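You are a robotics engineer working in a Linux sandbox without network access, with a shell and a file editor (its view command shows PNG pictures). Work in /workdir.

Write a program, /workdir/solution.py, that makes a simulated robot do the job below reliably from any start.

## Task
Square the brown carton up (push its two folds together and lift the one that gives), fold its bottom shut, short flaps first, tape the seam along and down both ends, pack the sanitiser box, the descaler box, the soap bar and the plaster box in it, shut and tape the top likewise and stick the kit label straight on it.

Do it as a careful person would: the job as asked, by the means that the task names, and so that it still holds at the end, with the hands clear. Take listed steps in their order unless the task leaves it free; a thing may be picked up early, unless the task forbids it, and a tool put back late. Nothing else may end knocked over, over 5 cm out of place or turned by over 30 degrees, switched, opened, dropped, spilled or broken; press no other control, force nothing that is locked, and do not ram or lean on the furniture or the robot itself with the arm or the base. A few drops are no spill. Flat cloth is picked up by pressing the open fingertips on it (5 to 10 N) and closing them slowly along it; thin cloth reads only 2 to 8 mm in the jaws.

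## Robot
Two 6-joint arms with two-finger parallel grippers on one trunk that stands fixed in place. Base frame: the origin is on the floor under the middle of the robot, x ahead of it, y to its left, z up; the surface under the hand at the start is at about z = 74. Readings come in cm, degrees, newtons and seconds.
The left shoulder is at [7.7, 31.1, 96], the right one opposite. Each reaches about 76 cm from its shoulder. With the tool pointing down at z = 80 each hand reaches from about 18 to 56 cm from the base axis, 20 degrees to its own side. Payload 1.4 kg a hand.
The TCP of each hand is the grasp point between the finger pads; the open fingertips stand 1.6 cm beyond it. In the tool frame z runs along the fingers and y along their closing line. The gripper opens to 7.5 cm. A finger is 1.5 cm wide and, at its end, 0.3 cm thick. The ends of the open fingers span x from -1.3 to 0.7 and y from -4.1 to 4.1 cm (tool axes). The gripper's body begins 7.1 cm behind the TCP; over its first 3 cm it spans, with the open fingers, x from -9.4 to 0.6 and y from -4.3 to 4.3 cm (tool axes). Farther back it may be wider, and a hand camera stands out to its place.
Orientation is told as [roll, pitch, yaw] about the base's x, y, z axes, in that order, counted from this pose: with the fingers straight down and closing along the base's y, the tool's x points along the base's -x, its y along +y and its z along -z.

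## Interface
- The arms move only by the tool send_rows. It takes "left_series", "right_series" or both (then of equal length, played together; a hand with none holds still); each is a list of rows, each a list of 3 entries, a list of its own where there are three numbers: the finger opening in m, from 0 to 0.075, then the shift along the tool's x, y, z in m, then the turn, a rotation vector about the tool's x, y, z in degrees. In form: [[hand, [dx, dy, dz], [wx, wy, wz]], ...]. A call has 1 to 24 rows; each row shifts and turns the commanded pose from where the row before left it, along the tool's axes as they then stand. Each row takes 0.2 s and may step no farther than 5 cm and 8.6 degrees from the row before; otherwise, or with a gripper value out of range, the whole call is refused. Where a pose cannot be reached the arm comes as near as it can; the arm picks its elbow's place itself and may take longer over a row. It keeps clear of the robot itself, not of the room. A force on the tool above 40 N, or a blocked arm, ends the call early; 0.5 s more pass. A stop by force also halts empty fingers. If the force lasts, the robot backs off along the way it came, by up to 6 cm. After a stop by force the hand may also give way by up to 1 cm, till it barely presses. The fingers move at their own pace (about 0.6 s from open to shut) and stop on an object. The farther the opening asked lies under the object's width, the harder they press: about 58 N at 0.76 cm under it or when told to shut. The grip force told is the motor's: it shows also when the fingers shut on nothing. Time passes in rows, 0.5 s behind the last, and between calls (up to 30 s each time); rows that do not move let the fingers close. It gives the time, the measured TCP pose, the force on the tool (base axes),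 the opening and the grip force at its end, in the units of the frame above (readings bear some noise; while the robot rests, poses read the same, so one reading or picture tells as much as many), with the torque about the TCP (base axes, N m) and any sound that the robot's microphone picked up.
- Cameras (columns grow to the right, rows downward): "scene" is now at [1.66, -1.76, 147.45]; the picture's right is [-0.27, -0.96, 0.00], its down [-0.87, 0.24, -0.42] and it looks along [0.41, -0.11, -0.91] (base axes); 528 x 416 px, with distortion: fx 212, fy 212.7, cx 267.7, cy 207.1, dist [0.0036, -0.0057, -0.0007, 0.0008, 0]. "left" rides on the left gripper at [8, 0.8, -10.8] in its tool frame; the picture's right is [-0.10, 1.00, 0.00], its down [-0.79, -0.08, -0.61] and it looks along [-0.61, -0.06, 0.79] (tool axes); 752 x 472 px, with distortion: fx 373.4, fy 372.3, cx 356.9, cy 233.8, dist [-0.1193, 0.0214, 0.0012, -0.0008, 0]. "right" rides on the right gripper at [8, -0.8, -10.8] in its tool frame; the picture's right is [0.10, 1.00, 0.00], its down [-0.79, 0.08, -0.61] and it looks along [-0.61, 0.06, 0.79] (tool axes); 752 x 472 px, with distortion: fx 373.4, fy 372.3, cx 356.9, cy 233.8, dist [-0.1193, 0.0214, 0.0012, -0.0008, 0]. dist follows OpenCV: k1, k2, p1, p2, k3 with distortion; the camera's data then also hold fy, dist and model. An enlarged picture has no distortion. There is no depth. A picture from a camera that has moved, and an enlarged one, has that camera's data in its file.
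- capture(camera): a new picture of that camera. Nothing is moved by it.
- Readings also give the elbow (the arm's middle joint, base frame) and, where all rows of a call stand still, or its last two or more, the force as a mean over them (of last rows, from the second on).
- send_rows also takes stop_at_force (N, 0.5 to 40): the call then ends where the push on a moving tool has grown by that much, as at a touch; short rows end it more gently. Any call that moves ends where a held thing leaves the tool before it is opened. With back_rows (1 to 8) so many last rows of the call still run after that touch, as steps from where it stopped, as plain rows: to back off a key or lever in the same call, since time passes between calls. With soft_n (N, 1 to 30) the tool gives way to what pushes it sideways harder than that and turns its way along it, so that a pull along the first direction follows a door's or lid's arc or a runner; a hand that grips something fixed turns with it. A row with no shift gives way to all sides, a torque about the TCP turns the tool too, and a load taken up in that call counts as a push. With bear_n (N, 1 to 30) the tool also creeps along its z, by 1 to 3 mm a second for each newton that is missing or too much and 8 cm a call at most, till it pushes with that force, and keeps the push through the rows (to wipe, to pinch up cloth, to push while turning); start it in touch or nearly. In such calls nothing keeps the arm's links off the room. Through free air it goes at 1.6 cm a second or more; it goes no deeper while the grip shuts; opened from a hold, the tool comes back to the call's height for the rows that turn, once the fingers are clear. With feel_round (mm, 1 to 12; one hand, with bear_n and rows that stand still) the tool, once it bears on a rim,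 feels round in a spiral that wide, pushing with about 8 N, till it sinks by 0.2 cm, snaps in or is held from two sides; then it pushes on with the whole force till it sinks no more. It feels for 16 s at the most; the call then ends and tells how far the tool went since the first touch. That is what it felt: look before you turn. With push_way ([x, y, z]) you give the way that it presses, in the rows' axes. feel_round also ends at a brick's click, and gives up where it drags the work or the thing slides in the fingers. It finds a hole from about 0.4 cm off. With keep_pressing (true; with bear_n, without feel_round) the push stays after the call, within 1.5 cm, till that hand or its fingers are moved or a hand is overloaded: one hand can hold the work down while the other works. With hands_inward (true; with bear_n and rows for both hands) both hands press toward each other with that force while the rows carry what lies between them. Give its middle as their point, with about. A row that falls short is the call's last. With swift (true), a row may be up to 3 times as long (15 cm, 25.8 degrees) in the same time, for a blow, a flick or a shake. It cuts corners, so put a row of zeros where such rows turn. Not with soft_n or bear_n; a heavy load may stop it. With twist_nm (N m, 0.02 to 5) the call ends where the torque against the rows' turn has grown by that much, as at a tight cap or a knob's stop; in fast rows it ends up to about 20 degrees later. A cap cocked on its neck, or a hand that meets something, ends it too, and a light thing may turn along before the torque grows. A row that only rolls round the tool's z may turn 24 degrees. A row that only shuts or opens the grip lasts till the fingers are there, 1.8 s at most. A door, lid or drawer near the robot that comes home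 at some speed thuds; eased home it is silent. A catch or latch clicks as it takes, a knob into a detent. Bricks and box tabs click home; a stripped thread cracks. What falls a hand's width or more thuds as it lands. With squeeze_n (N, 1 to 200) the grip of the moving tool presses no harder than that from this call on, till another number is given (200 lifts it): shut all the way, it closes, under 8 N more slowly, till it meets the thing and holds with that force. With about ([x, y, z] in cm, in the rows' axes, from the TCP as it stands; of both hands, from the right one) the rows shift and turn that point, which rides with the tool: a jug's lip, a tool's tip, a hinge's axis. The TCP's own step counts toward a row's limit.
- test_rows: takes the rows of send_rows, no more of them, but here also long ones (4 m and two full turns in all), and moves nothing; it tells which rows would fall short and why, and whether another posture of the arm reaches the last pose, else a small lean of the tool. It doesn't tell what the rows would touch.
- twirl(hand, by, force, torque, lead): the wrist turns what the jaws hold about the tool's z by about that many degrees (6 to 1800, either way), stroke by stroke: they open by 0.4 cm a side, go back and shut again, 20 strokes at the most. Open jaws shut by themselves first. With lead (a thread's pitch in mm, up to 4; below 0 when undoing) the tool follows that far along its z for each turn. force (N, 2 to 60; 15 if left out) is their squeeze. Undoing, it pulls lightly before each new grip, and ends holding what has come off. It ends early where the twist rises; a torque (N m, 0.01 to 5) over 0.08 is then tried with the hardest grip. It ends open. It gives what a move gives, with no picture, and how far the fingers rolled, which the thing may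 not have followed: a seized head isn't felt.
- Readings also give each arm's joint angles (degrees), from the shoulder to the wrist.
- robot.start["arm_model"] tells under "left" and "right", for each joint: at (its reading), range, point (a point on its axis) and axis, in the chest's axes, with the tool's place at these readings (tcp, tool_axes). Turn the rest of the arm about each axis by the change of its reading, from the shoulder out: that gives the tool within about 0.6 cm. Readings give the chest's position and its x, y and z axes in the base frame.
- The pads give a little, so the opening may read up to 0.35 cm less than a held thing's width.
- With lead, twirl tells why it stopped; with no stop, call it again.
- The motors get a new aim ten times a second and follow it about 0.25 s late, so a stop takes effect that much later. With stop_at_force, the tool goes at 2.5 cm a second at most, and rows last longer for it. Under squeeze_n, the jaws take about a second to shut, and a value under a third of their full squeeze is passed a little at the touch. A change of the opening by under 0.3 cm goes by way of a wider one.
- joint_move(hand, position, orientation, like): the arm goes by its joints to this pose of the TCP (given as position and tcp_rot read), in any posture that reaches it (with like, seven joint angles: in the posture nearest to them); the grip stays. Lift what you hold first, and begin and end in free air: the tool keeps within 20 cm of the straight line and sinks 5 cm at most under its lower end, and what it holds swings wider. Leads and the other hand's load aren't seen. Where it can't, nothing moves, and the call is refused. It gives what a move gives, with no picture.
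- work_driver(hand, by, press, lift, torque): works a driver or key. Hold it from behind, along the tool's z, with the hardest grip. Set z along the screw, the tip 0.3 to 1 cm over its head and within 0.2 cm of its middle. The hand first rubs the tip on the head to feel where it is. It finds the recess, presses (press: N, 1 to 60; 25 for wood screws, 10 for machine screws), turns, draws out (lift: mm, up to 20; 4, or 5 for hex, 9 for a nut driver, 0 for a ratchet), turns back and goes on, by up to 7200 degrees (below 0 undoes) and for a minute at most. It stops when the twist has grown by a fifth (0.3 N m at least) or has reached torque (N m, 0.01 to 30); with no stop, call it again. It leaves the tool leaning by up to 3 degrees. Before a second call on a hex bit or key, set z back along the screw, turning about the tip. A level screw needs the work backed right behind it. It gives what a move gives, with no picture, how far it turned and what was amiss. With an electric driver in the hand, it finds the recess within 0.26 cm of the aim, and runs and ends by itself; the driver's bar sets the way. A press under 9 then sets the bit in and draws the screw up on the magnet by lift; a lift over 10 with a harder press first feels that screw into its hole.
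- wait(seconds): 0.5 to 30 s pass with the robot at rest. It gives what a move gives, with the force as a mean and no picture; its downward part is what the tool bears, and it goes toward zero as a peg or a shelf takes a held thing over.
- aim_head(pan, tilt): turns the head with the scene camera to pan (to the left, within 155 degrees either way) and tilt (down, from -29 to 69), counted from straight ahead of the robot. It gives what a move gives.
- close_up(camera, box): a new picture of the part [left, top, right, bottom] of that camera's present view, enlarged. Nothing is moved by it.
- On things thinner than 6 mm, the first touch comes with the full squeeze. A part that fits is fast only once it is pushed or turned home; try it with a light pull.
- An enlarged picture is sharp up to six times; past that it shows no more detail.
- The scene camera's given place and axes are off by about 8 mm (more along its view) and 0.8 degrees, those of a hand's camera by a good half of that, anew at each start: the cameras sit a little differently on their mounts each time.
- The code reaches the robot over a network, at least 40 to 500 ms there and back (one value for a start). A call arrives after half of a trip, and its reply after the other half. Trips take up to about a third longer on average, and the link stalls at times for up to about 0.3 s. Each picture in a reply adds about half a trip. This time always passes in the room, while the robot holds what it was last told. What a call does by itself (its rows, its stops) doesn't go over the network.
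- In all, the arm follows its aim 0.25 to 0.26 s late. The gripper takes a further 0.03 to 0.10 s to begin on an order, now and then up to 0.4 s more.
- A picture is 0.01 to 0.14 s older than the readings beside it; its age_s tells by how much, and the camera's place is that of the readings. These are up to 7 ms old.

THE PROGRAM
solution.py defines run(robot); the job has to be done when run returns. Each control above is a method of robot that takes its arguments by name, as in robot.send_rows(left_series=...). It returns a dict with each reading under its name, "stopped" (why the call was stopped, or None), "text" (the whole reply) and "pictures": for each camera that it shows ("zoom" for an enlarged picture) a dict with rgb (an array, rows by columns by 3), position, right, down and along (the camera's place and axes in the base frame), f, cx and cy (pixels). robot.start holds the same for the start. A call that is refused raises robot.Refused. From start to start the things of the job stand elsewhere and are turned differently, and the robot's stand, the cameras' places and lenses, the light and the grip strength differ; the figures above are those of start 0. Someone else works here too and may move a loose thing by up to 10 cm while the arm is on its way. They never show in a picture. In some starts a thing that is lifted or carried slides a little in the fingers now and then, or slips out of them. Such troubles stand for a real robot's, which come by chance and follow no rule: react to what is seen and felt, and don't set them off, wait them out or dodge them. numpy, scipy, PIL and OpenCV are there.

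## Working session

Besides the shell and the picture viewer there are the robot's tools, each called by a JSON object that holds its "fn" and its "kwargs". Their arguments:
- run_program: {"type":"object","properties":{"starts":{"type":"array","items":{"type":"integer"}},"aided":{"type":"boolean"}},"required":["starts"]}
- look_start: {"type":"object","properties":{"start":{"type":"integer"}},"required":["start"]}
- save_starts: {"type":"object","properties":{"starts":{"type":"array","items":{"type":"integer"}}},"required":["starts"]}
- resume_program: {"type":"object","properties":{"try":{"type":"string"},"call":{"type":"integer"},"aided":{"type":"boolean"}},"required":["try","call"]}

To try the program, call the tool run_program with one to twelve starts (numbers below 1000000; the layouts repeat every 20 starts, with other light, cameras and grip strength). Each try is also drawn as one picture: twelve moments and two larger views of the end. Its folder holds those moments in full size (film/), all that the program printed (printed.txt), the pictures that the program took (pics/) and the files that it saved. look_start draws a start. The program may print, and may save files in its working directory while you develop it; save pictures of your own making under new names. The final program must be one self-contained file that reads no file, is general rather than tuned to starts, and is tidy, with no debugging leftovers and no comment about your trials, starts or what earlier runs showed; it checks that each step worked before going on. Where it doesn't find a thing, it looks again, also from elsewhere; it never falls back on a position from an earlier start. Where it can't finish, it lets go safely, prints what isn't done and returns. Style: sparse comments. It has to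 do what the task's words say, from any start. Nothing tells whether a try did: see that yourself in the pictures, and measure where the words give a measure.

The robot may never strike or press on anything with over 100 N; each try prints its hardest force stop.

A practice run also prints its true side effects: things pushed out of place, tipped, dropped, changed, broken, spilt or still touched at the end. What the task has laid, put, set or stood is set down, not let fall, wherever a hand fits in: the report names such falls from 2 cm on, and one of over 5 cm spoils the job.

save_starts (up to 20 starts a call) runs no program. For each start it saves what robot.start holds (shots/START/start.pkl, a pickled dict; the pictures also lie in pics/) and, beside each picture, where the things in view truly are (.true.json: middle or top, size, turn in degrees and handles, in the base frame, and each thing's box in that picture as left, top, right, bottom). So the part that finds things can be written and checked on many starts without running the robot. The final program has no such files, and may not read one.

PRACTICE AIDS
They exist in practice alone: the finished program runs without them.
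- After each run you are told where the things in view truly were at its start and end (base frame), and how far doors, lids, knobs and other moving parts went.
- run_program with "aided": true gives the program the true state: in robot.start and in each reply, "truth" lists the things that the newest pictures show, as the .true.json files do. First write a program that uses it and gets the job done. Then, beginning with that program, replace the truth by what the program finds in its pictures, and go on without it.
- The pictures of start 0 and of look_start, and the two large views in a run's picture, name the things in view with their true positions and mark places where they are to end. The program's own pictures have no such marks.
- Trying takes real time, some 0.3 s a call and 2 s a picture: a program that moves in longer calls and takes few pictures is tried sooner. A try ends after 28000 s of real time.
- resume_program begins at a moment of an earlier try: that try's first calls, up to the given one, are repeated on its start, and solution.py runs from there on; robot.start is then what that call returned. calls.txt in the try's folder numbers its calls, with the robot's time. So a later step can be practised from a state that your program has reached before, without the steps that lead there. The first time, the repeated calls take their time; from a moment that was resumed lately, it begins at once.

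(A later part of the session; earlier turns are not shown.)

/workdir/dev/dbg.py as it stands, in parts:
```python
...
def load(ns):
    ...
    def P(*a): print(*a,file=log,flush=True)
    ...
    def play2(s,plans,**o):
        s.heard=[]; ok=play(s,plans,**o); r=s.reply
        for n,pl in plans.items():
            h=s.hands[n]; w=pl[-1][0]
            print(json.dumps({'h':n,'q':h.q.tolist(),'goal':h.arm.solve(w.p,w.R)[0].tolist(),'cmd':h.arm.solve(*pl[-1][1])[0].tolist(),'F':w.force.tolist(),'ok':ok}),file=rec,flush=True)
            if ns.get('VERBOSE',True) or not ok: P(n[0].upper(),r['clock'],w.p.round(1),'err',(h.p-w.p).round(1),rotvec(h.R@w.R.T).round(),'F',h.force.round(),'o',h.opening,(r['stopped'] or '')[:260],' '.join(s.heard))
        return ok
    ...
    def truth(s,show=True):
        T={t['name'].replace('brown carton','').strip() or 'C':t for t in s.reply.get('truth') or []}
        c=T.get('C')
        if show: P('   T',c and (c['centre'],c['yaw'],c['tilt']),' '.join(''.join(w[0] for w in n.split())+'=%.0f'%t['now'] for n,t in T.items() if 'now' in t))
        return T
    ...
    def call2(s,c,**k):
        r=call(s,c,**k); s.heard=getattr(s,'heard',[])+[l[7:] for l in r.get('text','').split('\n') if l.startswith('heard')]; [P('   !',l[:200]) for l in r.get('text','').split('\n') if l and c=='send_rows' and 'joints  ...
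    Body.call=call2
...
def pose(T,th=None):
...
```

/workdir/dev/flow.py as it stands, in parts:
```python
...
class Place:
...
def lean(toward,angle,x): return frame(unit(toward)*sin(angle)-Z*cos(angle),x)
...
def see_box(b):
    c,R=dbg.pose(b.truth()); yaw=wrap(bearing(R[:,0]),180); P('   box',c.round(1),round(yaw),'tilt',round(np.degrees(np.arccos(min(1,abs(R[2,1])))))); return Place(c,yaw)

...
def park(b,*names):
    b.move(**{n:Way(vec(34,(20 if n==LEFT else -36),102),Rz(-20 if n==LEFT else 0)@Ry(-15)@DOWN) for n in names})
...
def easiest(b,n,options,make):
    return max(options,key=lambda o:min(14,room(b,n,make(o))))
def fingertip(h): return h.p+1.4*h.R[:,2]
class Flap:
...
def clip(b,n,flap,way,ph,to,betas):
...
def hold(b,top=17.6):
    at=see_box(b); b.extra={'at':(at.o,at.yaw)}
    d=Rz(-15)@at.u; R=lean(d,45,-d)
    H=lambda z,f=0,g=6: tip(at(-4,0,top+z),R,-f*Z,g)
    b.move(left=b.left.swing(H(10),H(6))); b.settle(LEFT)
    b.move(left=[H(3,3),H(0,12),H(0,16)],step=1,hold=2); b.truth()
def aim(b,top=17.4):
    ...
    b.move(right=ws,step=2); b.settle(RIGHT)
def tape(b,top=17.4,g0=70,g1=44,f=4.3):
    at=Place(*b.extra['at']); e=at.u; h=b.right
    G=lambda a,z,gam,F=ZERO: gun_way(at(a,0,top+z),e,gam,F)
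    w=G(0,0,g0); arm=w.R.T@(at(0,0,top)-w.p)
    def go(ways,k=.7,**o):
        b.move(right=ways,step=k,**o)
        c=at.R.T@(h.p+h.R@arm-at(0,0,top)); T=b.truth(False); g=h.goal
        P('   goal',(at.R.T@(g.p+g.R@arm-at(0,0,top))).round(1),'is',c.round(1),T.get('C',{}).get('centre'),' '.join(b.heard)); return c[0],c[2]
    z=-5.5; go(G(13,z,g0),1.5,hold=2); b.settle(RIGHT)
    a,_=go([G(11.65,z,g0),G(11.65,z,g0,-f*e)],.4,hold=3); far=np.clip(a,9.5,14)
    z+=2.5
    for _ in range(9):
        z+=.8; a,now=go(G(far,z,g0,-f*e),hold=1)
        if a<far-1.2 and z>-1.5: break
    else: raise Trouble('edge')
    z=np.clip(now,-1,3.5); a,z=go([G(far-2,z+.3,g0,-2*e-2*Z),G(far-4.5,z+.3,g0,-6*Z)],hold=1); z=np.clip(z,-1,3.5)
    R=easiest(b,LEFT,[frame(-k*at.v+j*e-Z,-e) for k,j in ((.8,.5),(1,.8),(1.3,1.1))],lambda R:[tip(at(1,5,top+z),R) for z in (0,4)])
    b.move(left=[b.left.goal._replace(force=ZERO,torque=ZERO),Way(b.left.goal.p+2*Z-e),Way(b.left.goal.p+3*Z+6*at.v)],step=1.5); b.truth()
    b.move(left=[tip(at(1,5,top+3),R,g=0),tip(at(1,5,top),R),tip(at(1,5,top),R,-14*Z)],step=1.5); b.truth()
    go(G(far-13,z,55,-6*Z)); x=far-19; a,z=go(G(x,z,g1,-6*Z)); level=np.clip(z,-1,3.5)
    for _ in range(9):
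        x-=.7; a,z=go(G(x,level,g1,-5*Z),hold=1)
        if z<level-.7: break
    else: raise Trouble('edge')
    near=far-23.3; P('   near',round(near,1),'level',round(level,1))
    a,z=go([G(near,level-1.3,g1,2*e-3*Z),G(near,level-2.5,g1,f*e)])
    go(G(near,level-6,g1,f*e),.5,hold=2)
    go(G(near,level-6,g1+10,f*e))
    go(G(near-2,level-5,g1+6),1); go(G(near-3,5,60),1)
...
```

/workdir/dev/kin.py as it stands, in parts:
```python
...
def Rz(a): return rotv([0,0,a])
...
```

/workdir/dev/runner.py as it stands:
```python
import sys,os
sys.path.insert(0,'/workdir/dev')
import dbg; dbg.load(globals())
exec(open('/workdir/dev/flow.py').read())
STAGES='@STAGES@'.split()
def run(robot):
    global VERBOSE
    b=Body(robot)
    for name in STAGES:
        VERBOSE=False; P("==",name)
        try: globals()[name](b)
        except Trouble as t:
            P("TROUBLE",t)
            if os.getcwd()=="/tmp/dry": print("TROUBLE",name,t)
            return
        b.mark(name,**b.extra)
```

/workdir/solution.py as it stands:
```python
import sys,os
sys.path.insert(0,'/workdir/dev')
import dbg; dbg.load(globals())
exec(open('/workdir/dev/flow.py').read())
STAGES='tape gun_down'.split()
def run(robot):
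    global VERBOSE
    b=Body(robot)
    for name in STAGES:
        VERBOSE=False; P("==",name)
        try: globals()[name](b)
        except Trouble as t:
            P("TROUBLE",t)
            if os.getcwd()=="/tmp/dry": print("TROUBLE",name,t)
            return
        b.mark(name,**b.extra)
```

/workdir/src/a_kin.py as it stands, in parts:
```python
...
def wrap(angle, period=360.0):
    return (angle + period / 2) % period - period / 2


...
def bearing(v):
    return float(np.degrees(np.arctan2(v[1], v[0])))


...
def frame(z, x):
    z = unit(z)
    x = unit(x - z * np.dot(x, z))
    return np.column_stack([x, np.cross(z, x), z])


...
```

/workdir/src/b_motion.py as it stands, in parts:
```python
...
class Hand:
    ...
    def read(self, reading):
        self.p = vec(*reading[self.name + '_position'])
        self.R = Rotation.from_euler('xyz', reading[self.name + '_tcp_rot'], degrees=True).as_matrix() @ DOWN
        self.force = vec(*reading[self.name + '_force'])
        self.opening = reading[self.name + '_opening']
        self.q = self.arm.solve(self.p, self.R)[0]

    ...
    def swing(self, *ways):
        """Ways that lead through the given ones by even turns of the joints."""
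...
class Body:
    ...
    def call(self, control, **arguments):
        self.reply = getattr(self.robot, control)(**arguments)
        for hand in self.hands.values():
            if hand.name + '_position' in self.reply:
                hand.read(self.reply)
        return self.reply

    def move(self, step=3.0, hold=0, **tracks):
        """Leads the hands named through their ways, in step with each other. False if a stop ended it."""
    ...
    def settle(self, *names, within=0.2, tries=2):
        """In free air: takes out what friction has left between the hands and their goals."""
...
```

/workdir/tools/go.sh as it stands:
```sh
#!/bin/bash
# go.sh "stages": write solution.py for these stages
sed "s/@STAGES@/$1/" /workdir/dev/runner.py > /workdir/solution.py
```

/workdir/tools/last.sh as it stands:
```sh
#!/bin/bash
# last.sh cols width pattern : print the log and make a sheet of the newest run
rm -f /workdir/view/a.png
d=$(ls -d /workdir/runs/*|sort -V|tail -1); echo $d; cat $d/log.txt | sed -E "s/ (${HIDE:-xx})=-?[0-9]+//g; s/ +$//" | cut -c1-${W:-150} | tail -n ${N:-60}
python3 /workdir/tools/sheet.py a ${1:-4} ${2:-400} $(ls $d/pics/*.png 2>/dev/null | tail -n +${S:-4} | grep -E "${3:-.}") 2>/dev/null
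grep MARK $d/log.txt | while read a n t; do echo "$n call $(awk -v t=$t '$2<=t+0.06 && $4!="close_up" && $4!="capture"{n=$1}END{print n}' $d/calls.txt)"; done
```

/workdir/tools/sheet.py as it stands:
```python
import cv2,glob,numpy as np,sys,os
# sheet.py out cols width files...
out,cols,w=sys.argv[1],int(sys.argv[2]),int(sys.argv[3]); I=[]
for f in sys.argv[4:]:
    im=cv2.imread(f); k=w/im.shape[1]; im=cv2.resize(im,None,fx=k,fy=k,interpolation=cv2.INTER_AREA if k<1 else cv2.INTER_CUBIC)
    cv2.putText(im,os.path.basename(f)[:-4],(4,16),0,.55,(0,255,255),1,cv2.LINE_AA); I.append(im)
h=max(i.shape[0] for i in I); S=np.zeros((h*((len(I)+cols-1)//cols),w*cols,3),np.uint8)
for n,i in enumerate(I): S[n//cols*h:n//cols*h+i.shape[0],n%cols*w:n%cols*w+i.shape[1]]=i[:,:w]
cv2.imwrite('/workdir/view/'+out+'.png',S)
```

```bash
cd /workdir; for r in 059 061 063 064; do echo == $r; grep -E "^R " runs/${r}_start2/log.txt | sed -E 's/ F \[[^]]*\] o [0-9.]+//; s/\] \[[^]]*\]/]/' | cut -c1-90 | tail -16; done; python3 - <<'E'
import json
for r in '059','061','063','064':
    L=[json.loads(l) for l in open(f'/workdir/runs/{r}_start2/rec.jsonl')]
    print(r,[tuple(round(x,1) for x in l['F']) for l in L if l['h']=='right'][-16:])
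E
```

```text
== 059
R 272.7 [ 55.2 -23.5 106.4] err [ 0.  -0.1 -0.1]  ['heard: rip']
R 274.6 [ 55.2 -23.5 109.9] err [-1.7  1.1  0.6]  ['heard: rip']
R 276.9 [ 54.1 -22.9 111.2] err [-1.6  0.9 -1.8]  
R 279.9 [ 48.  -19.5 111.6] err [-1.4  0.4 -0.9]  ['heard: rip, rip']
R 291.6 [ 41.  -15.6 111.6] err [-1.5  0.3 -0.8]  ['heard: rip, rip']
R 294.4 [ 35.7 -12.7 111.6] err [-1.2 -0.2 -2.3]  ['heard: rip, snap']
R 299.0 [ 28.3  -8.6 111.6] err [-1.5  0.2 -0. ]  
R 301.7 [ 31.6 -10.4 107.2] err [-1.1  0.3 -0.4]  
R 304.3 [ 35.  -12.3 103.5] err [-2.3  1.   2.2]  
R 306.5 [ 31.5 -10.4 103.5] err [-0.9  0.5  2.3]  
== 061
R 272.9 [ 55.2 -23.5 105.4] err [ 0.1 -0.1 -0.1]  
R 274.6 [ 55.2 -23.5 108.9] err [ 0.  -0.1 -0.2]  
R 277.6 [ 51.2 -21.3 112. ] err [ 0.2 -0.2 -0.3]  
R 281.2 [ 43.6 -17.1 112.3] err [ 0.1 -0.4 -0.2]  ['heard: rip']
R 293.9 [ 32.6 -11.  112.3] err [-0.2 -0.3 -0. ]  ['heard: rip, rip, rip, rip']
R 298.7 [ 23.6  -6.  112.6] err [-0.2 -0.2  0.8]  ['heard: snap']
R 300.3 [ 23.6  -6.  109.6] err [-0.2 -0.2  0.5]  
R 301.9 [ 24.4  -6.4 107.1] err [-0.2 -0.2  0.5]  
R 303.1 [ 25.   -6.8 106.1] err [-0.1 -0.2  0.7]  
R 304.2 [ 25.9  -7.3 105.1] err [-0.   0.2  0.4]  
R 305.4 [ 26.8  -7.8 104.4] err [-0.3  0.7  1.5]  
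R 306.6 [ 27.9  -8.4 103.8] err [-0.7  1.3  2.4]  
R 309.3 [ 20.8  -4.5 109. ] err [-0.1  0.2 -0.1]  
R 311.1 [ 20.8  -4.5 114. ] err [-0.   0.2  0.2]  
== 063
R 303.5 [ 23.1  -5.8 109.2] err [-0.1 -0.2 -0.1]  ['heard: rip, rip']
R 306.5 [ 19.6  -3.8 108.2] err [ 0.6 -0.5  0.2]  ['heard: rip']
R 307.7 [ 19.2  -3.6 107.1] err [ 0.3 -0.3  0.1]  
R 309.1 [ 19.6  -3.8 105.6] err [ 0.3 -0.2  0.1]  
R 310.4 [ 19.9  -3.9 104.1] err [ 0.3 -0.2  0.2]  
R 311.8 [ 20.2  -4.1 102.6] err [ 0.3 -0.2 -0. ]  
R 313.2 [ 18.8  -3.4 104.2] err [0.1 0.1 0.1]  
R 316.2 [ 22.5  -5.4 115.2] err [0.2 0.1 0.3]  
R 323.7 [ 51.6 -37.  110.9] err [ 0.3 -0.4 -0.1]  
== 064
R 275.5 [ 46.9 -18.9 106.2] err [ 0.1 -0.2  0.3]  
R 277.3 [ 46.9 -18.9 109.7] err [-0.3 -0.1 -0.2]  rip
R 280.1 [ 45.9 -18.3 112. ] err [ 0.5 -1.1 -1.7]  rip
R 283.3 [ 39.1 -14.6 111.5] err [ 1.  -1.9 -2.3]  
R 298.8 [ 22.6  -5.5 108.8] err [ 0.1 -0.2 -0.2]  
R 302.4 [ 19.   -3.4 107.1] err [ 1.4 -1.6  0.2]  
R 305.4 [ 19.   -3.4 102.6] err [ 2.  -1.7  3.2]  
R 308.2 [ 22.   -5.1 104.7] err [ 2.5 -2.   4.3]  rip
R 309.7 [ 18.8  -3.4 104.2] err [0.8 0.1 4.6]  
R 312.7 [ 22.5  -5.4 115.2] err [0.1 0.1 0.5]  
059 [(-3.5, 1.9, 4.5), (-3.5, 1.9, 6.5), (-1.7, 1.0, -0.5), (-1.7, 1.0, -3.5), (-1.7, 1.0, -3.5), (-1.7, 1.0, -3.5), (-1.7, 1.0, 4.5), (-1.7, 1.0, 4.5), (-2.6, 1.5, 2.5), (-1.7, 1.0, 4.5)]
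061 [(0.0, 0.0, -1.5), (0.0, 0.0, 4.5), (0.0, 0.0, 4.5), (0.0, 0.0, 4.5), (0.0, 0.0, 4.5), (0.0, 0.0, 4.5), (0.0, 0.0, 4.5), (0.0, 0.0, 4.5), (0.0, 0.0, 4.5), (0.0, 0.0, 4.5), (0.0, 0.0, 4.5), (0.0, 0.0, 4.5), (0.0, 0.0, 4.5), (0.0, 0.0, 0.0), (0.0, 0.0, 0.0), (0.0, 0.0, 0.0)]
063 [(0.0, 0.0, -0.5), (1.7, -1.0, 3.4), (0.9, -0.5, 4.5), (0.9, -0.5, 4.5), (0.9, -0.5, 4.5), (0.9, -0.5, 4.5), (0.0, 0.0, 4.5), (0.0, 0.0, 4.5), (0.0, 0.0, 4.5)]
064 [(0.0, 0.0, -1.5), (0.0, 0.0, -1.5), (0.0, 0.0, -0.5), (3.9, -2.2, 4.5), (3.9, -2.2, 4.5), (3.9, -2.2, 4.5), (0.0, 0.0, 4.5), (0.0, 0.0, 4.5), (0.0, 0.0, 4.5), (0.0, 0.0, 4.5), (0.0, 0.0, 4.5), (0.0, 0.0, 4.5), (0.0, 0.0, 0.0), (0.0, 0.0, 0.0), (0.0, 0.0, 0.0), (0.0, 0.0, 0.0)]
```

```bash
cd /workdir; cat >> dev/flow.py <<'E'
def slide(b,top=17.4):
    at=Place(*b.extra['at']); e=at.u; h=b.left
    def show(t):
        T=b.truth(False); c,R=dbg.pose(T)
        P(t,'L',(at.R.T@(fingertip(b.left)-at.o)).round(1),'FL',(at.R.T@b.left.force).round(1),'box',(at.R.T@(c-at.o)).round(1),round(wrap(bearing(R[:,0]),180)),[round(t['now']) for k,t in T.items() if 'flap' in k and 'bottom' in k])
    d=Rz(-15)@e; R=lean(d,45,-d)
    H=lambda a,F,g=6: tip(at(a,0,top),R,F,g)
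    show(0)
    for a in -3,-2,-1,0,-2,-4,-6:
        b.move(left=H(a,-16*Z+(4*e if a>h.goal.p@e-at.o@e+1 else -4*e)),step=.5,hold=1); show(a)
    r=b.call('send_rows',left_series=[[.06,[0,0,0],[0,0,0]]]*10,bear_n=24,push_way=(h.R.T@-Z).tolist(),keep_pressing=True); show('bear')
    b.call('wait',seconds=2); show('wait')
E
tools/go.sh slide; python3 tools/dry.py runs/077_start2/hold.pkl
```

```text
dry ok
```

{"fn": "resume_program", "kwargs": {"try": "079_start2", "call": 148, "aided": true}}

```text
start 2: the program ran to its end; ended at 316 s after 9 calls; force stops 0; side effects: kit carton back bottom is still touched; kit carton front bottom is still touched; kit gun is still touched; picture: runs/080_start2/film.png
truly, at the start (base frame, cm): brown carton middle [46.9, -7.4, 74.2], turned -81.0 degrees; sanitiser box middle [36.3, 16.4, 76.6], turned 75.0 degrees; brown carton inside top [42.5, -8.2, 81.3], turned -81.0 degrees; descaler box middle [38.9, 28.1, 76.3], turned 80.0 degrees; soap bar middle [44.5, 14.5, 76.1], turned 75.0 degrees; plaster box middle [47.1, 26.3, 76.2], turned 80.0 degrees; kit label middle [57.5, 16.2, 81.5], turned -77.0 degrees; brown carton left bottom flap middle [38.2, -5.8, 74.8], turned to 0.0 degrees (shut 90.0, open 0.0); brown carton front bottom flap middle [38.4, -8.9, 74.2], turned to 0.0 degrees (shut 90.0, open 0.0); brown carton left wall middle [46.4, -4.5, 74.8], turned to 2.0 degrees (shut 90.0, open 0.0); brown carton back bottom flap middle [40.7, -22.7, 75.1], turned to 0.0 degrees (shut 90.0, open 0.0); brown carton back wall middle [49.2, -21.2, 75.1], turned to 178.0 degrees (shut 90.0, open 0.0); brown carton left top flap middle [54.5, -3.1, 74.8], turned to 0.0 degrees (shut 90.0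, open 0.0); stores board middle [41.7, 21.3, 74.4], turned 77.0 degrees; brown carton front top flap middle [55.4, -6.0, 74.2], turned to 0.0 degrees (shut 90.0, open 0.0); brown carton back top flap middle [57.7, -19.8, 75.1], turned to 0.0 degrees (shut 90.0, open 0.0)
truly, at the end (base frame, cm): brown carton middle [41.8, -25.5, 86.1], turned -12.0 degrees; brown carton inside top [43.3, -18.5, 90.6], turned -12.0 degrees; kit label middle [57.5, 16.2, 81.5], turned -77.0 degrees; brown carton left bottom flap middle [37.1, -17.4, 90.8], turned to 90.0 degrees (shut 90.0, open 0.0); brown carton front bottom flap middle [42.5, -22.3, 92.4], turned to 70.1 degrees (shut 90.0, open 0.0); red tape gun middle [43.5, -48.5, 87.5], turned 61.0 degrees; brown carton left wall middle [33.6, -16.5, 86.1], turned to 87.2 degrees (shut 90.0, open 0.0); brown carton back bottom flap middle [44.7, -15.1, 91.7], turned to 81.7 degrees (shut 90.0, open 0.0); brown carton back wall middle [45.4, -11.6, 86.1], turned to 92.8 degrees (shut 90.0, open 0.0); brown carton right bottom flap middle [50.1, -19.8, 90.8], turned to 90.0 degrees (shut 90.0, open 0.0); brown carton left top flap middle [33.6, -16.5, 77.9], turned to 0.1 degrees (shut 90.0, open 0.0); brown carton right wall middle [53.6, -20.6, 86.1], turned to 87.2 degrees (shut 90.0, open 0.0); brown carton back top flap middle [45.4, -11.7, 77.5], turned to 2.0 degrees (shut 90.0, open 0.0); carton leaflet middle [77.4, -14.3, 87.3], turned -92.0 degrees; stores board middle [41.7, 21.3, 74.4], turned 77.0 degrees
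truly, parts that move: brown carton left bottom flap turns from 90 (shut) to 0 (open) degrees: 0 at the start, 0 to 90 on the way, 90 at the end; brown carton front bottom flap turns from 90 (shut) to 0 (open) degrees: 0 at the start, -1.3 to 90.3 on the way, 70.1 at the end; brown carton left wall turns from 90 (shut) to 0 (open) degrees: 2 at the start, 2 to 89.5 on the way, 87.2 at the end; brown carton back bottom flap turns from 90 (shut) to 0 (open) degrees: 0 at the start, -22.7 to 90.3 on the way, 81.7 at the end; brown carton back wall turns from 90 (shut) to 0 (open) degrees: 178 at the start, 90.5 to 178 on the way, 92.8 at the end; brown carton left top flap turns from 90 (shut) to 0 (open) degrees: 0 at the start, 0 to 0.1 on the way, 0.1 at the end; brown carton front top flap turns from 90 (shut) to 0 (open) degrees: 0 at the start, -0.3 to 12.6 on the way, -0.2 at the end; brown carton back top flap turns from 90 (shut) to 0 (open) degrees: 0 at the start, -3.3 to 5.7 on the way, 2 at the end
```

```bash
cd /workdir; N=80 W=250 HIDE="bw|.tf|rw" tools/last.sh 2 600 | uniq
```

```text
/workdir/runs/080_start2
resumed /workdir/runs/077_start2/states.pkl
== slide
0 L [-4.2 -0.1 17.7] FL [ 0.8 -0.9 12.5] box [ 0.2 -0.  12.1] -12 [90, 89, 90, 90]
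-3 L [-2.2 -0.  17.6] FL [-1.2  1.2 11.9] box [ 0.2 -0.  12.1] -12 [90, 90, 90, 90]
-2 L [-0.9  0.3 17.6] FL [-1.8  1.4 11. ] box [ 0.2 -0.  12.1] -12 [90, 90, 90, 90]
   ! stops so far: 1
   ! stopped in row 4 (left hand): the arm was blocked (hand on something outside); the commanded pose is now the measured one
L 298.0 [ 41.8 -17.8  92.4] err [ 1.7 -0.9  1.6] [-4. -4.  2.] F [1. 0. 3.] o 5.98 stopped in row 4 (left hand): the arm was blocked (hand on something outside); the commanded pose is now the measured one
-1 L [ 0.9 -0.5 19.1] FL [0.9 0.2 2.9] box [ 0.1 -0.  12.1] -12 [73, 80, 89, 89]
   ! stops so far: 2
   ! stopped in row 18 (left hand): the arm was blocked (hand on something outside); the commanded pose is now the measured one
L 302.7 [ 42.7 -18.   92.4] err [-0.4 -0.5  1.6] [-2. -1. -1.] F [ 0. -2.  4.] o 5.98 stopped in row 18 (left hand): the arm was blocked (hand on something outside); the commanded pose is now the measured one
0 L [-0.2 -0.6 19. ] FL [ 0.7 -1.4  3.6] box [ 0.1 -0.  12.1] -12 [74, 80, 89, 89]
   ! stops so far: 2
-2 L [-3.2  0.2 17.6] FL [ 1.5 -1.2 14.9] box [ 0.2 -0.  12.1] -12 [90, 90, 90, 90]
   ! stops so far: 2
-4 L [-4.9  0.3 17.6] FL [ 2.  -1.4 14.1] box [ 0.1 -0.1 12.1] -12 [90, 90, 90, 90]
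   ! stops so far: 2
-6 L [-7.   0.2 17.6] FL [ 1.2 -1.2 15.3] box [ 0.  -0.2 12.1] -13 [90, 90, 90, 90]
   ! stops so far: 3
   ! stopped in row 10 (left hand): the arm was blocked (hand on something outside); the commanded pose is now the measured one
bear L [-5.8 -1.  18.7] FL [ 0.  -1.4  3.7] box [-0.  -0.2 12.1] -13 [90, 77, 85, 90]
wait L [-5.6 -1.2 19.1] FL [ 0.4 -0.6  3.8] box [-0.  -0.1 12.1] -13 [90, 70, 82, 90]
MARK slide 316.0
slide call 157
```

```bash
cd /workdir; python3 - <<'E'
s=open('dev/flow.py').read()
s=s[:s.index("def slide(b")]
i=s.index("    z=-5.5; go(G(13"); j=s.index("    R=easiest(b,LEFT,[frame(-k*at.v")
s=s[:i]+'''    z=-4.2; go(G(13,z,g0),1.5,hold=2); b.settle(RIGHT)
    a,_=go([G(11.65,z,g0),G(11.65,z,g0,-f*e)],.4,hold=3); far=np.clip(a,9.5,14)
    a,_=go(G(far,z,g0,-f*e),.4,hold=3)
    a,_=go(G(far,-2.5,g0,-f*e),.4)
    a,_=go(G(far,-.5,g0,-f*e),.4); far=min(a,far)
    a,z=go(G(far,2,g0,-3*e),.4,hold=1)
    a,z=go(G(min(a,far-2.5),1.3,g0,-6*Z),.5,hold=1); z=np.clip(z,-1,3.5)
    a,z=go(G(far-4.5,z,g0,-6*Z),.5,hold=1); z=np.clip(z,-1,3.5)
'''+s[j:]
s=s.replace("g1=44,f=4.3","g1=44,f=5.3")
s=s.replace("H(0,12),H(0,16)","H(0,12),H(0,17)")
open('dev/flow.py','w').write(s)
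s=open('dev/dbg.py').read()
s=s.replace("'joints allow' not in l and","'joints allow' not in l and 'stops so far' not in l and 'stopped in' not in l and").replace("if ns.get('VERBOSE',True) or not ok:","if ns.get('VERBOSE',True) or not ok or 'snap' in ' '.join(s.heard):")
open('dev/dbg.py','w').write(s)
E
tools/go.sh "tape gun_down"; python3 tools/dry.py runs/077_start2/aim.pkl
```

```text
TROUBLE tape edge
dry ok
```

{"fn": "resume_program", "kwargs": {"try": "079_start2", "call": 153, "aided": true}}

```text
start 2: the program ran to its end; ended at 401 s after 39 calls; force stops 0; side effects: none; picture: runs/081_start2/film.png
truly, at the start (base frame, cm): brown carton middle [46.9, -7.4, 74.2], turned -81.0 degrees; sanitiser box middle [36.3, 16.4, 76.6], turned 75.0 degrees; brown carton inside top [42.5, -8.2, 81.3], turned -81.0 degrees; descaler box middle [38.9, 28.1, 76.3], turned 80.0 degrees; soap bar middle [44.5, 14.5, 76.1], turned 75.0 degrees; plaster box middle [47.1, 26.3, 76.2], turned 80.0 degrees; kit label middle [57.5, 16.2, 81.5], turned -77.0 degrees; brown carton left bottom flap middle [38.2, -5.8, 74.8], turned to 0.0 degrees (shut 90.0, open 0.0); brown carton front bottom flap middle [38.4, -8.9, 74.2], turned to 0.0 degrees (shut 90.0, open 0.0); brown carton left wall middle [46.4, -4.5, 74.8], turned to 2.0 degrees (shut 90.0, open 0.0); brown carton back bottom flap middle [40.7, -22.7, 75.1], turned to 0.0 degrees (shut 90.0, open 0.0); brown carton back wall middle [49.2, -21.2, 75.1], turned to 178.0 degrees (shut 90.0, open 0.0); brown carton left top flap middle [54.5, -3.1, 74.8], turned to 0.0 degrees (shut 90.0, open 0.0); stores board middle [41.7, 21.3, 74.4], turned 77.0 degrees; brown carton front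 top flap middle [55.4, -6.0, 74.2], turned to 0.0 degrees (shut 90.0, open 0.0); brown carton back top flap middle [57.7, -19.8, 75.1], turned to 0.0 degrees (shut 90.0, open 0.0)
truly, at the end (base frame, cm): brown carton middle [40.7, -25.2, 86.1], turned -10.0 degrees; sanitiser box middle [36.3, 16.4, 76.6], turned 75.0 degrees; brown carton inside top [41.9, -18.2, 90.6], turned -10.0 degrees; descaler box middle [38.9, 28.1, 76.3], turned 80.0 degrees; soap bar middle [44.5, 14.5, 76.1], turned 75.0 degrees; plaster box middle [47.1, 26.3, 76.2], turned 80.0 degrees; kit label middle [57.5, 16.2, 81.5], turned -77.0 degrees; brown carton right wall middle [52.2, -19.9, 86.1], turned to 87.6 degrees (shut 90.0, open 0.0); brown carton right bottom flap middle [48.7, -19.2, 90.8], turned to 90.0 degrees (shut 90.0, open 0.0); brown carton front bottom flap middle [41.3, -21.7, 91.2], turned to 90.2 degrees (shut 90.0, open 0.0); brown carton right top flap middle [52.1, -19.9, 77.9], turned to 0.5 degrees (shut 90.0, open 0.0); red tape gun middle [44.8, -46.3, 76.9], turned 60.0 degrees; brown carton front top flap middle [40.7, -25.2, 77.5], turned to 0.8 degrees (shut 90.0, open 0.0); brown carton back bottom flap middle [43.0, -14.7, 91.2], turned to 90.3 degrees (shut 90.0, open 0.0); brown carton left bottom flap middle [35.6, -17.2, 90.8], turned to 90.0 degrees (shut 90.0, open 0.0); brown carton back wall middle [43.6, -11.2, 86.1], turned to 92.4 degrees (shut 90.0, open 0.0)
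truly, parts that move: brown carton left bottom flap turns from 90 (shut) to 0 (open) degrees: 0 at the start, 0 to 90 on the way, 90 at the end; brown carton front bottom flap turns from 90 (shut) to 0 (open) degrees: 0 at the start, 0 to 90.2 on the way, 90.2 at the end; brown carton left wall turns from 90 (shut) to 0 (open) degrees: 2 at the start, 2 to 88 on the way, 87.6 at the end; brown carton back bottom flap turns from 90 (shut) to 0 (open) degrees: 0 at the start, 0 to 90.3 on the way, 90.3 at the end; brown carton back wall turns from 90 (shut) to 0 (open) degrees: 178 at the start, 92 to 178 on the way, 92.4 at the end; brown carton left top flap turns from 90 (shut) to 0 (open) degrees: 0 at the start, 0 to 0.1 on the way, 0 at the end; brown carton front top flap turns from 90 (shut) to 0 (open) degrees: 0 at the start, 0 to 0.8 on the way, 0.8 at the end; brown carton back top flap turns from 90 (shut) to 0 (open) degrees: 0 at the start, 0 to 1.2 on the way, 1.2 at the end
```

```bash
cd /workdir; N=80 W=200 HIDE="bw|.tf|rw" tools/last.sh 2 600 | uniq
```

```text
/workdir/runs/081_start2
resumed /workdir/runs/077_start2/states.pkl
== tape
   goal [13.   0.  -4.2] is [12.8  0.4 -4.4] [42.1, -25.5, 86.1]
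   goal [11.7  0.  -4.2] is [11.3 -0.1 -4.4] [42.1, -25.5, 86.1]
   goal [11.3  0.  -4.2] is [11.2 -0.1 -4.4] [42.1, -25.5, 86.2]
   goal [11.3  0.  -2.5] is [ 9.  -0.2 -3.5] [39.9, -25.0, 86.1] rip
   goal [11.3  0.  -0.5] is [ 8.7 -0.3 -1.3] [39.8, -25.0, 86.1] rip
   goal [ 8.7 -0.   2. ] is [4.  0.5 1.4] [39.9, -25.0, 86.1] rip
   goal [ 4.  -0.   1.3] is [3.3 0.1 1.2] [39.9, -25.0, 86.1] rip
   goal [4.2 0.  1.2] is [3.3 0.1 1.1] [39.9, -25.0, 86.1]
   T ([39.9, -25.0, 86.1], -11.0, 90) bbf=90 lbf=90 fbf=90 lw=88
   T ([39.8, -25.0, 86.1], -11.0, 90) bbf=90 fbf=90 lbf=90 lw=88
   goal [-4.3 -0.   1.1] is [-4.4 -0.3  1.2] [39.8, -25.0, 86.1] rip, rip, rip
   goal [-10.3   0.    1.1] is [-10.7   0.3   1. ] [39.8, -25.0, 86.1] rip, rip
   goal [-11.  -0.   1.] is [-11.1   0.    1.1] [39.8, -25.0, 86.1] rip
   goal [-11.7  -0.    1. ] is [-11.8   0.    1.1] [39.8, -25.1, 86.1]
   goal [-12.4  -0.    1. ] is [-12.3  -0.    1.1] [39.8, -25.1, 86.1]
   goal [-13.1  -0.    1. ] is [-15.6  -2.5  -3.4] [39.8, -25.1, 86.1]
   near -14.6 level 1.0
   goal [-14.6  -0.   -1.5] is [-13.7  -0.6  -0.8] [40.0, -25.1, 86.1]
   goal [-14.6  -0.   -5. ] is [-13.6  -0.1  -3.8] [40.1, -25.2, 86.1] rip
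R 356.7 [ 20.9 -13.2 103.9] err [ 0.7 -0.1  0.7] [-0. -3. -2.] F [-6.  1. -5.] o 2.19  rip, snap
   goal [-14.6  -0.   -5. ] is [-13.   -0.1  -3.9] [40.7, -25.2, 86.1] rip, snap
   goal [-16.6  -0.   -4. ] is [-17.1   1.   -3.4] [40.7, -25.2, 86.1]
   goal [-17.6  -0.    5. ] is [-17.5   0.5   5.1] [40.7, -25.2, 86.1]
MARK tape 360.9
== gun_down
MARK gun_down 401.1
tape call 176
gun_down call 191
```

```bash
cd /workdir; ls runs/081_start2/pics | tail; S=4 tools/last.sh 2 600 >/dev/null
```

```text
234_scene.json
234_scene.png
235_zoom.json
235_zoom.png
237_right.json
237_right.png
```

View /workdir/view/a.png

```text
The path /workdir/view/a.png does not exist. Please provide a valid path.
```

```bash
cd /workdir; sed -i 's/tail -n +${S:-4}/tail -n +${S:-1}/' tools/last.sh; tools/last.sh 2 600 "zoom|right" >/dev/null
```

```text
(no output)
```

View /workdir/view/a.png

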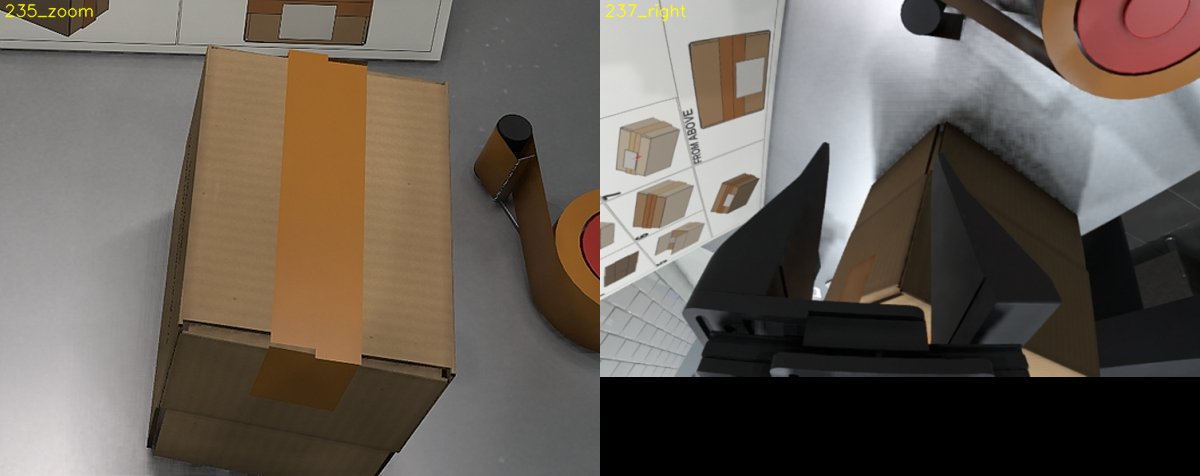

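```bash
cd /workdir; cat >> dev/flow.py <<'E'
def flip(b,f=7,a0=-6.5,z0=9):
    park(b,LEFT,RIGHT); at=see_box(b); e,m=at.u,at.v; S={LEFT:1,RIGHT:-1}
    r1,t1=np.hypot(10.3-a0,z0),np.degrees(np.arctan2(z0,10.3-a0)); r2,t2=np.hypot(10.3-a0,17.4-z0),90+np.degrees(np.arctan2(17.4-z0,10.3-a0))
    A=[(a0,r1*sin(t1+t)) for t in (10,20,32,45)]; foot=a0+r1*cos(t1+45)
    A+=[(foot-r1*cos(t1+t),r1*sin(t1+t)-.3) for t in (55,65,75,83,90)]
    foot=1; B=[(foot+r2*sin(t-t2),r2*cos(t-t2)-.3) for t in (90,100,110,120,130,140)]+[(7.5,r2*cos(t-t2)) for t in (155,168,181)]
    W=lambda n,R,a,z,F=0,gap=0: tip(at(a,S[n]*(7.35+gap),z),R,-F*S[n]*m,0)
    R={n:easiest(b,n,[frame(-S[n]*k*m+j*e-Z,-e) for k,j in ((1.3,.5),(1.5,.9),(1.8,1.4),(2.2,2))],lambda R:[W(n,R,*p) for p in A+B+[(a0,z0)]]) for n in HANDS}
    def go(ps,F=f,gap=0,**o):
        b.move(**{n:[W(n,R[n],*p,F,gap) for p in ps] for n in HANDS},**o)
        c,Q=dbg.pose(b.truth(False)); up=at.R.T@Q[:,1]
        P('   ',np.round(ps[-1],1),*[(at.R.T@(fingertip(b.hands[n])-at.o)).round(1) for n in HANDS],'c',(at.R.T@(c-at.o)).round(1),'turn',round(np.degrees(np.arctan2(-up[0],-up[2]))),round(np.degrees(np.arcsin(up[1]))),b.heard or '')
    b.move(**{n:b.hands[n].swing(W(n,R[n],a0,19,gap=5)) for n in HANDS}); go([(a0,z0)],0,3,step=2); b.settle(*HANDS)
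    go([(a0,z0)],0,0,step=1); go([(a0,z0)],step=.7,hold=2)
    for p in A+B: go([p],step=.7)
    go([B[-1]],0,0,step=1); go([B[-1]],0,4,step=1.5); go([(4,21)],0,6); see_box(b)
E
tools/go.sh "flip"; python3 tools/dry.py runs/081_start2/gun_down.pkl; SPOTS="(42,-18),(46,-17),(40,-25),(46,-25)" AZ="-10,-20,-28" python3 tools/reach.py "flip"
```

```text
dry ok
(42, -18) -10 L18q4 R17q4     
(42, -18) -20 L18q4 R17q4     
(42, -18) -28 L18q4 R11q3     
(46, -17) -10 L18q4 R17q4     
(46, -17) -20 L18q4 R17q4     
(46, -17) -28 L7far R17q4     
(40, -25) -10 L18far R16q4    
(40, -25) -20 L14far R17q4    
(40, -25) -28 L10far R17q4    
(46, -25) -10 L18q4 R16q4     
(46, -25) -20 L4far R17q4     
(46, -25) -28 L-9far R17q4    
```

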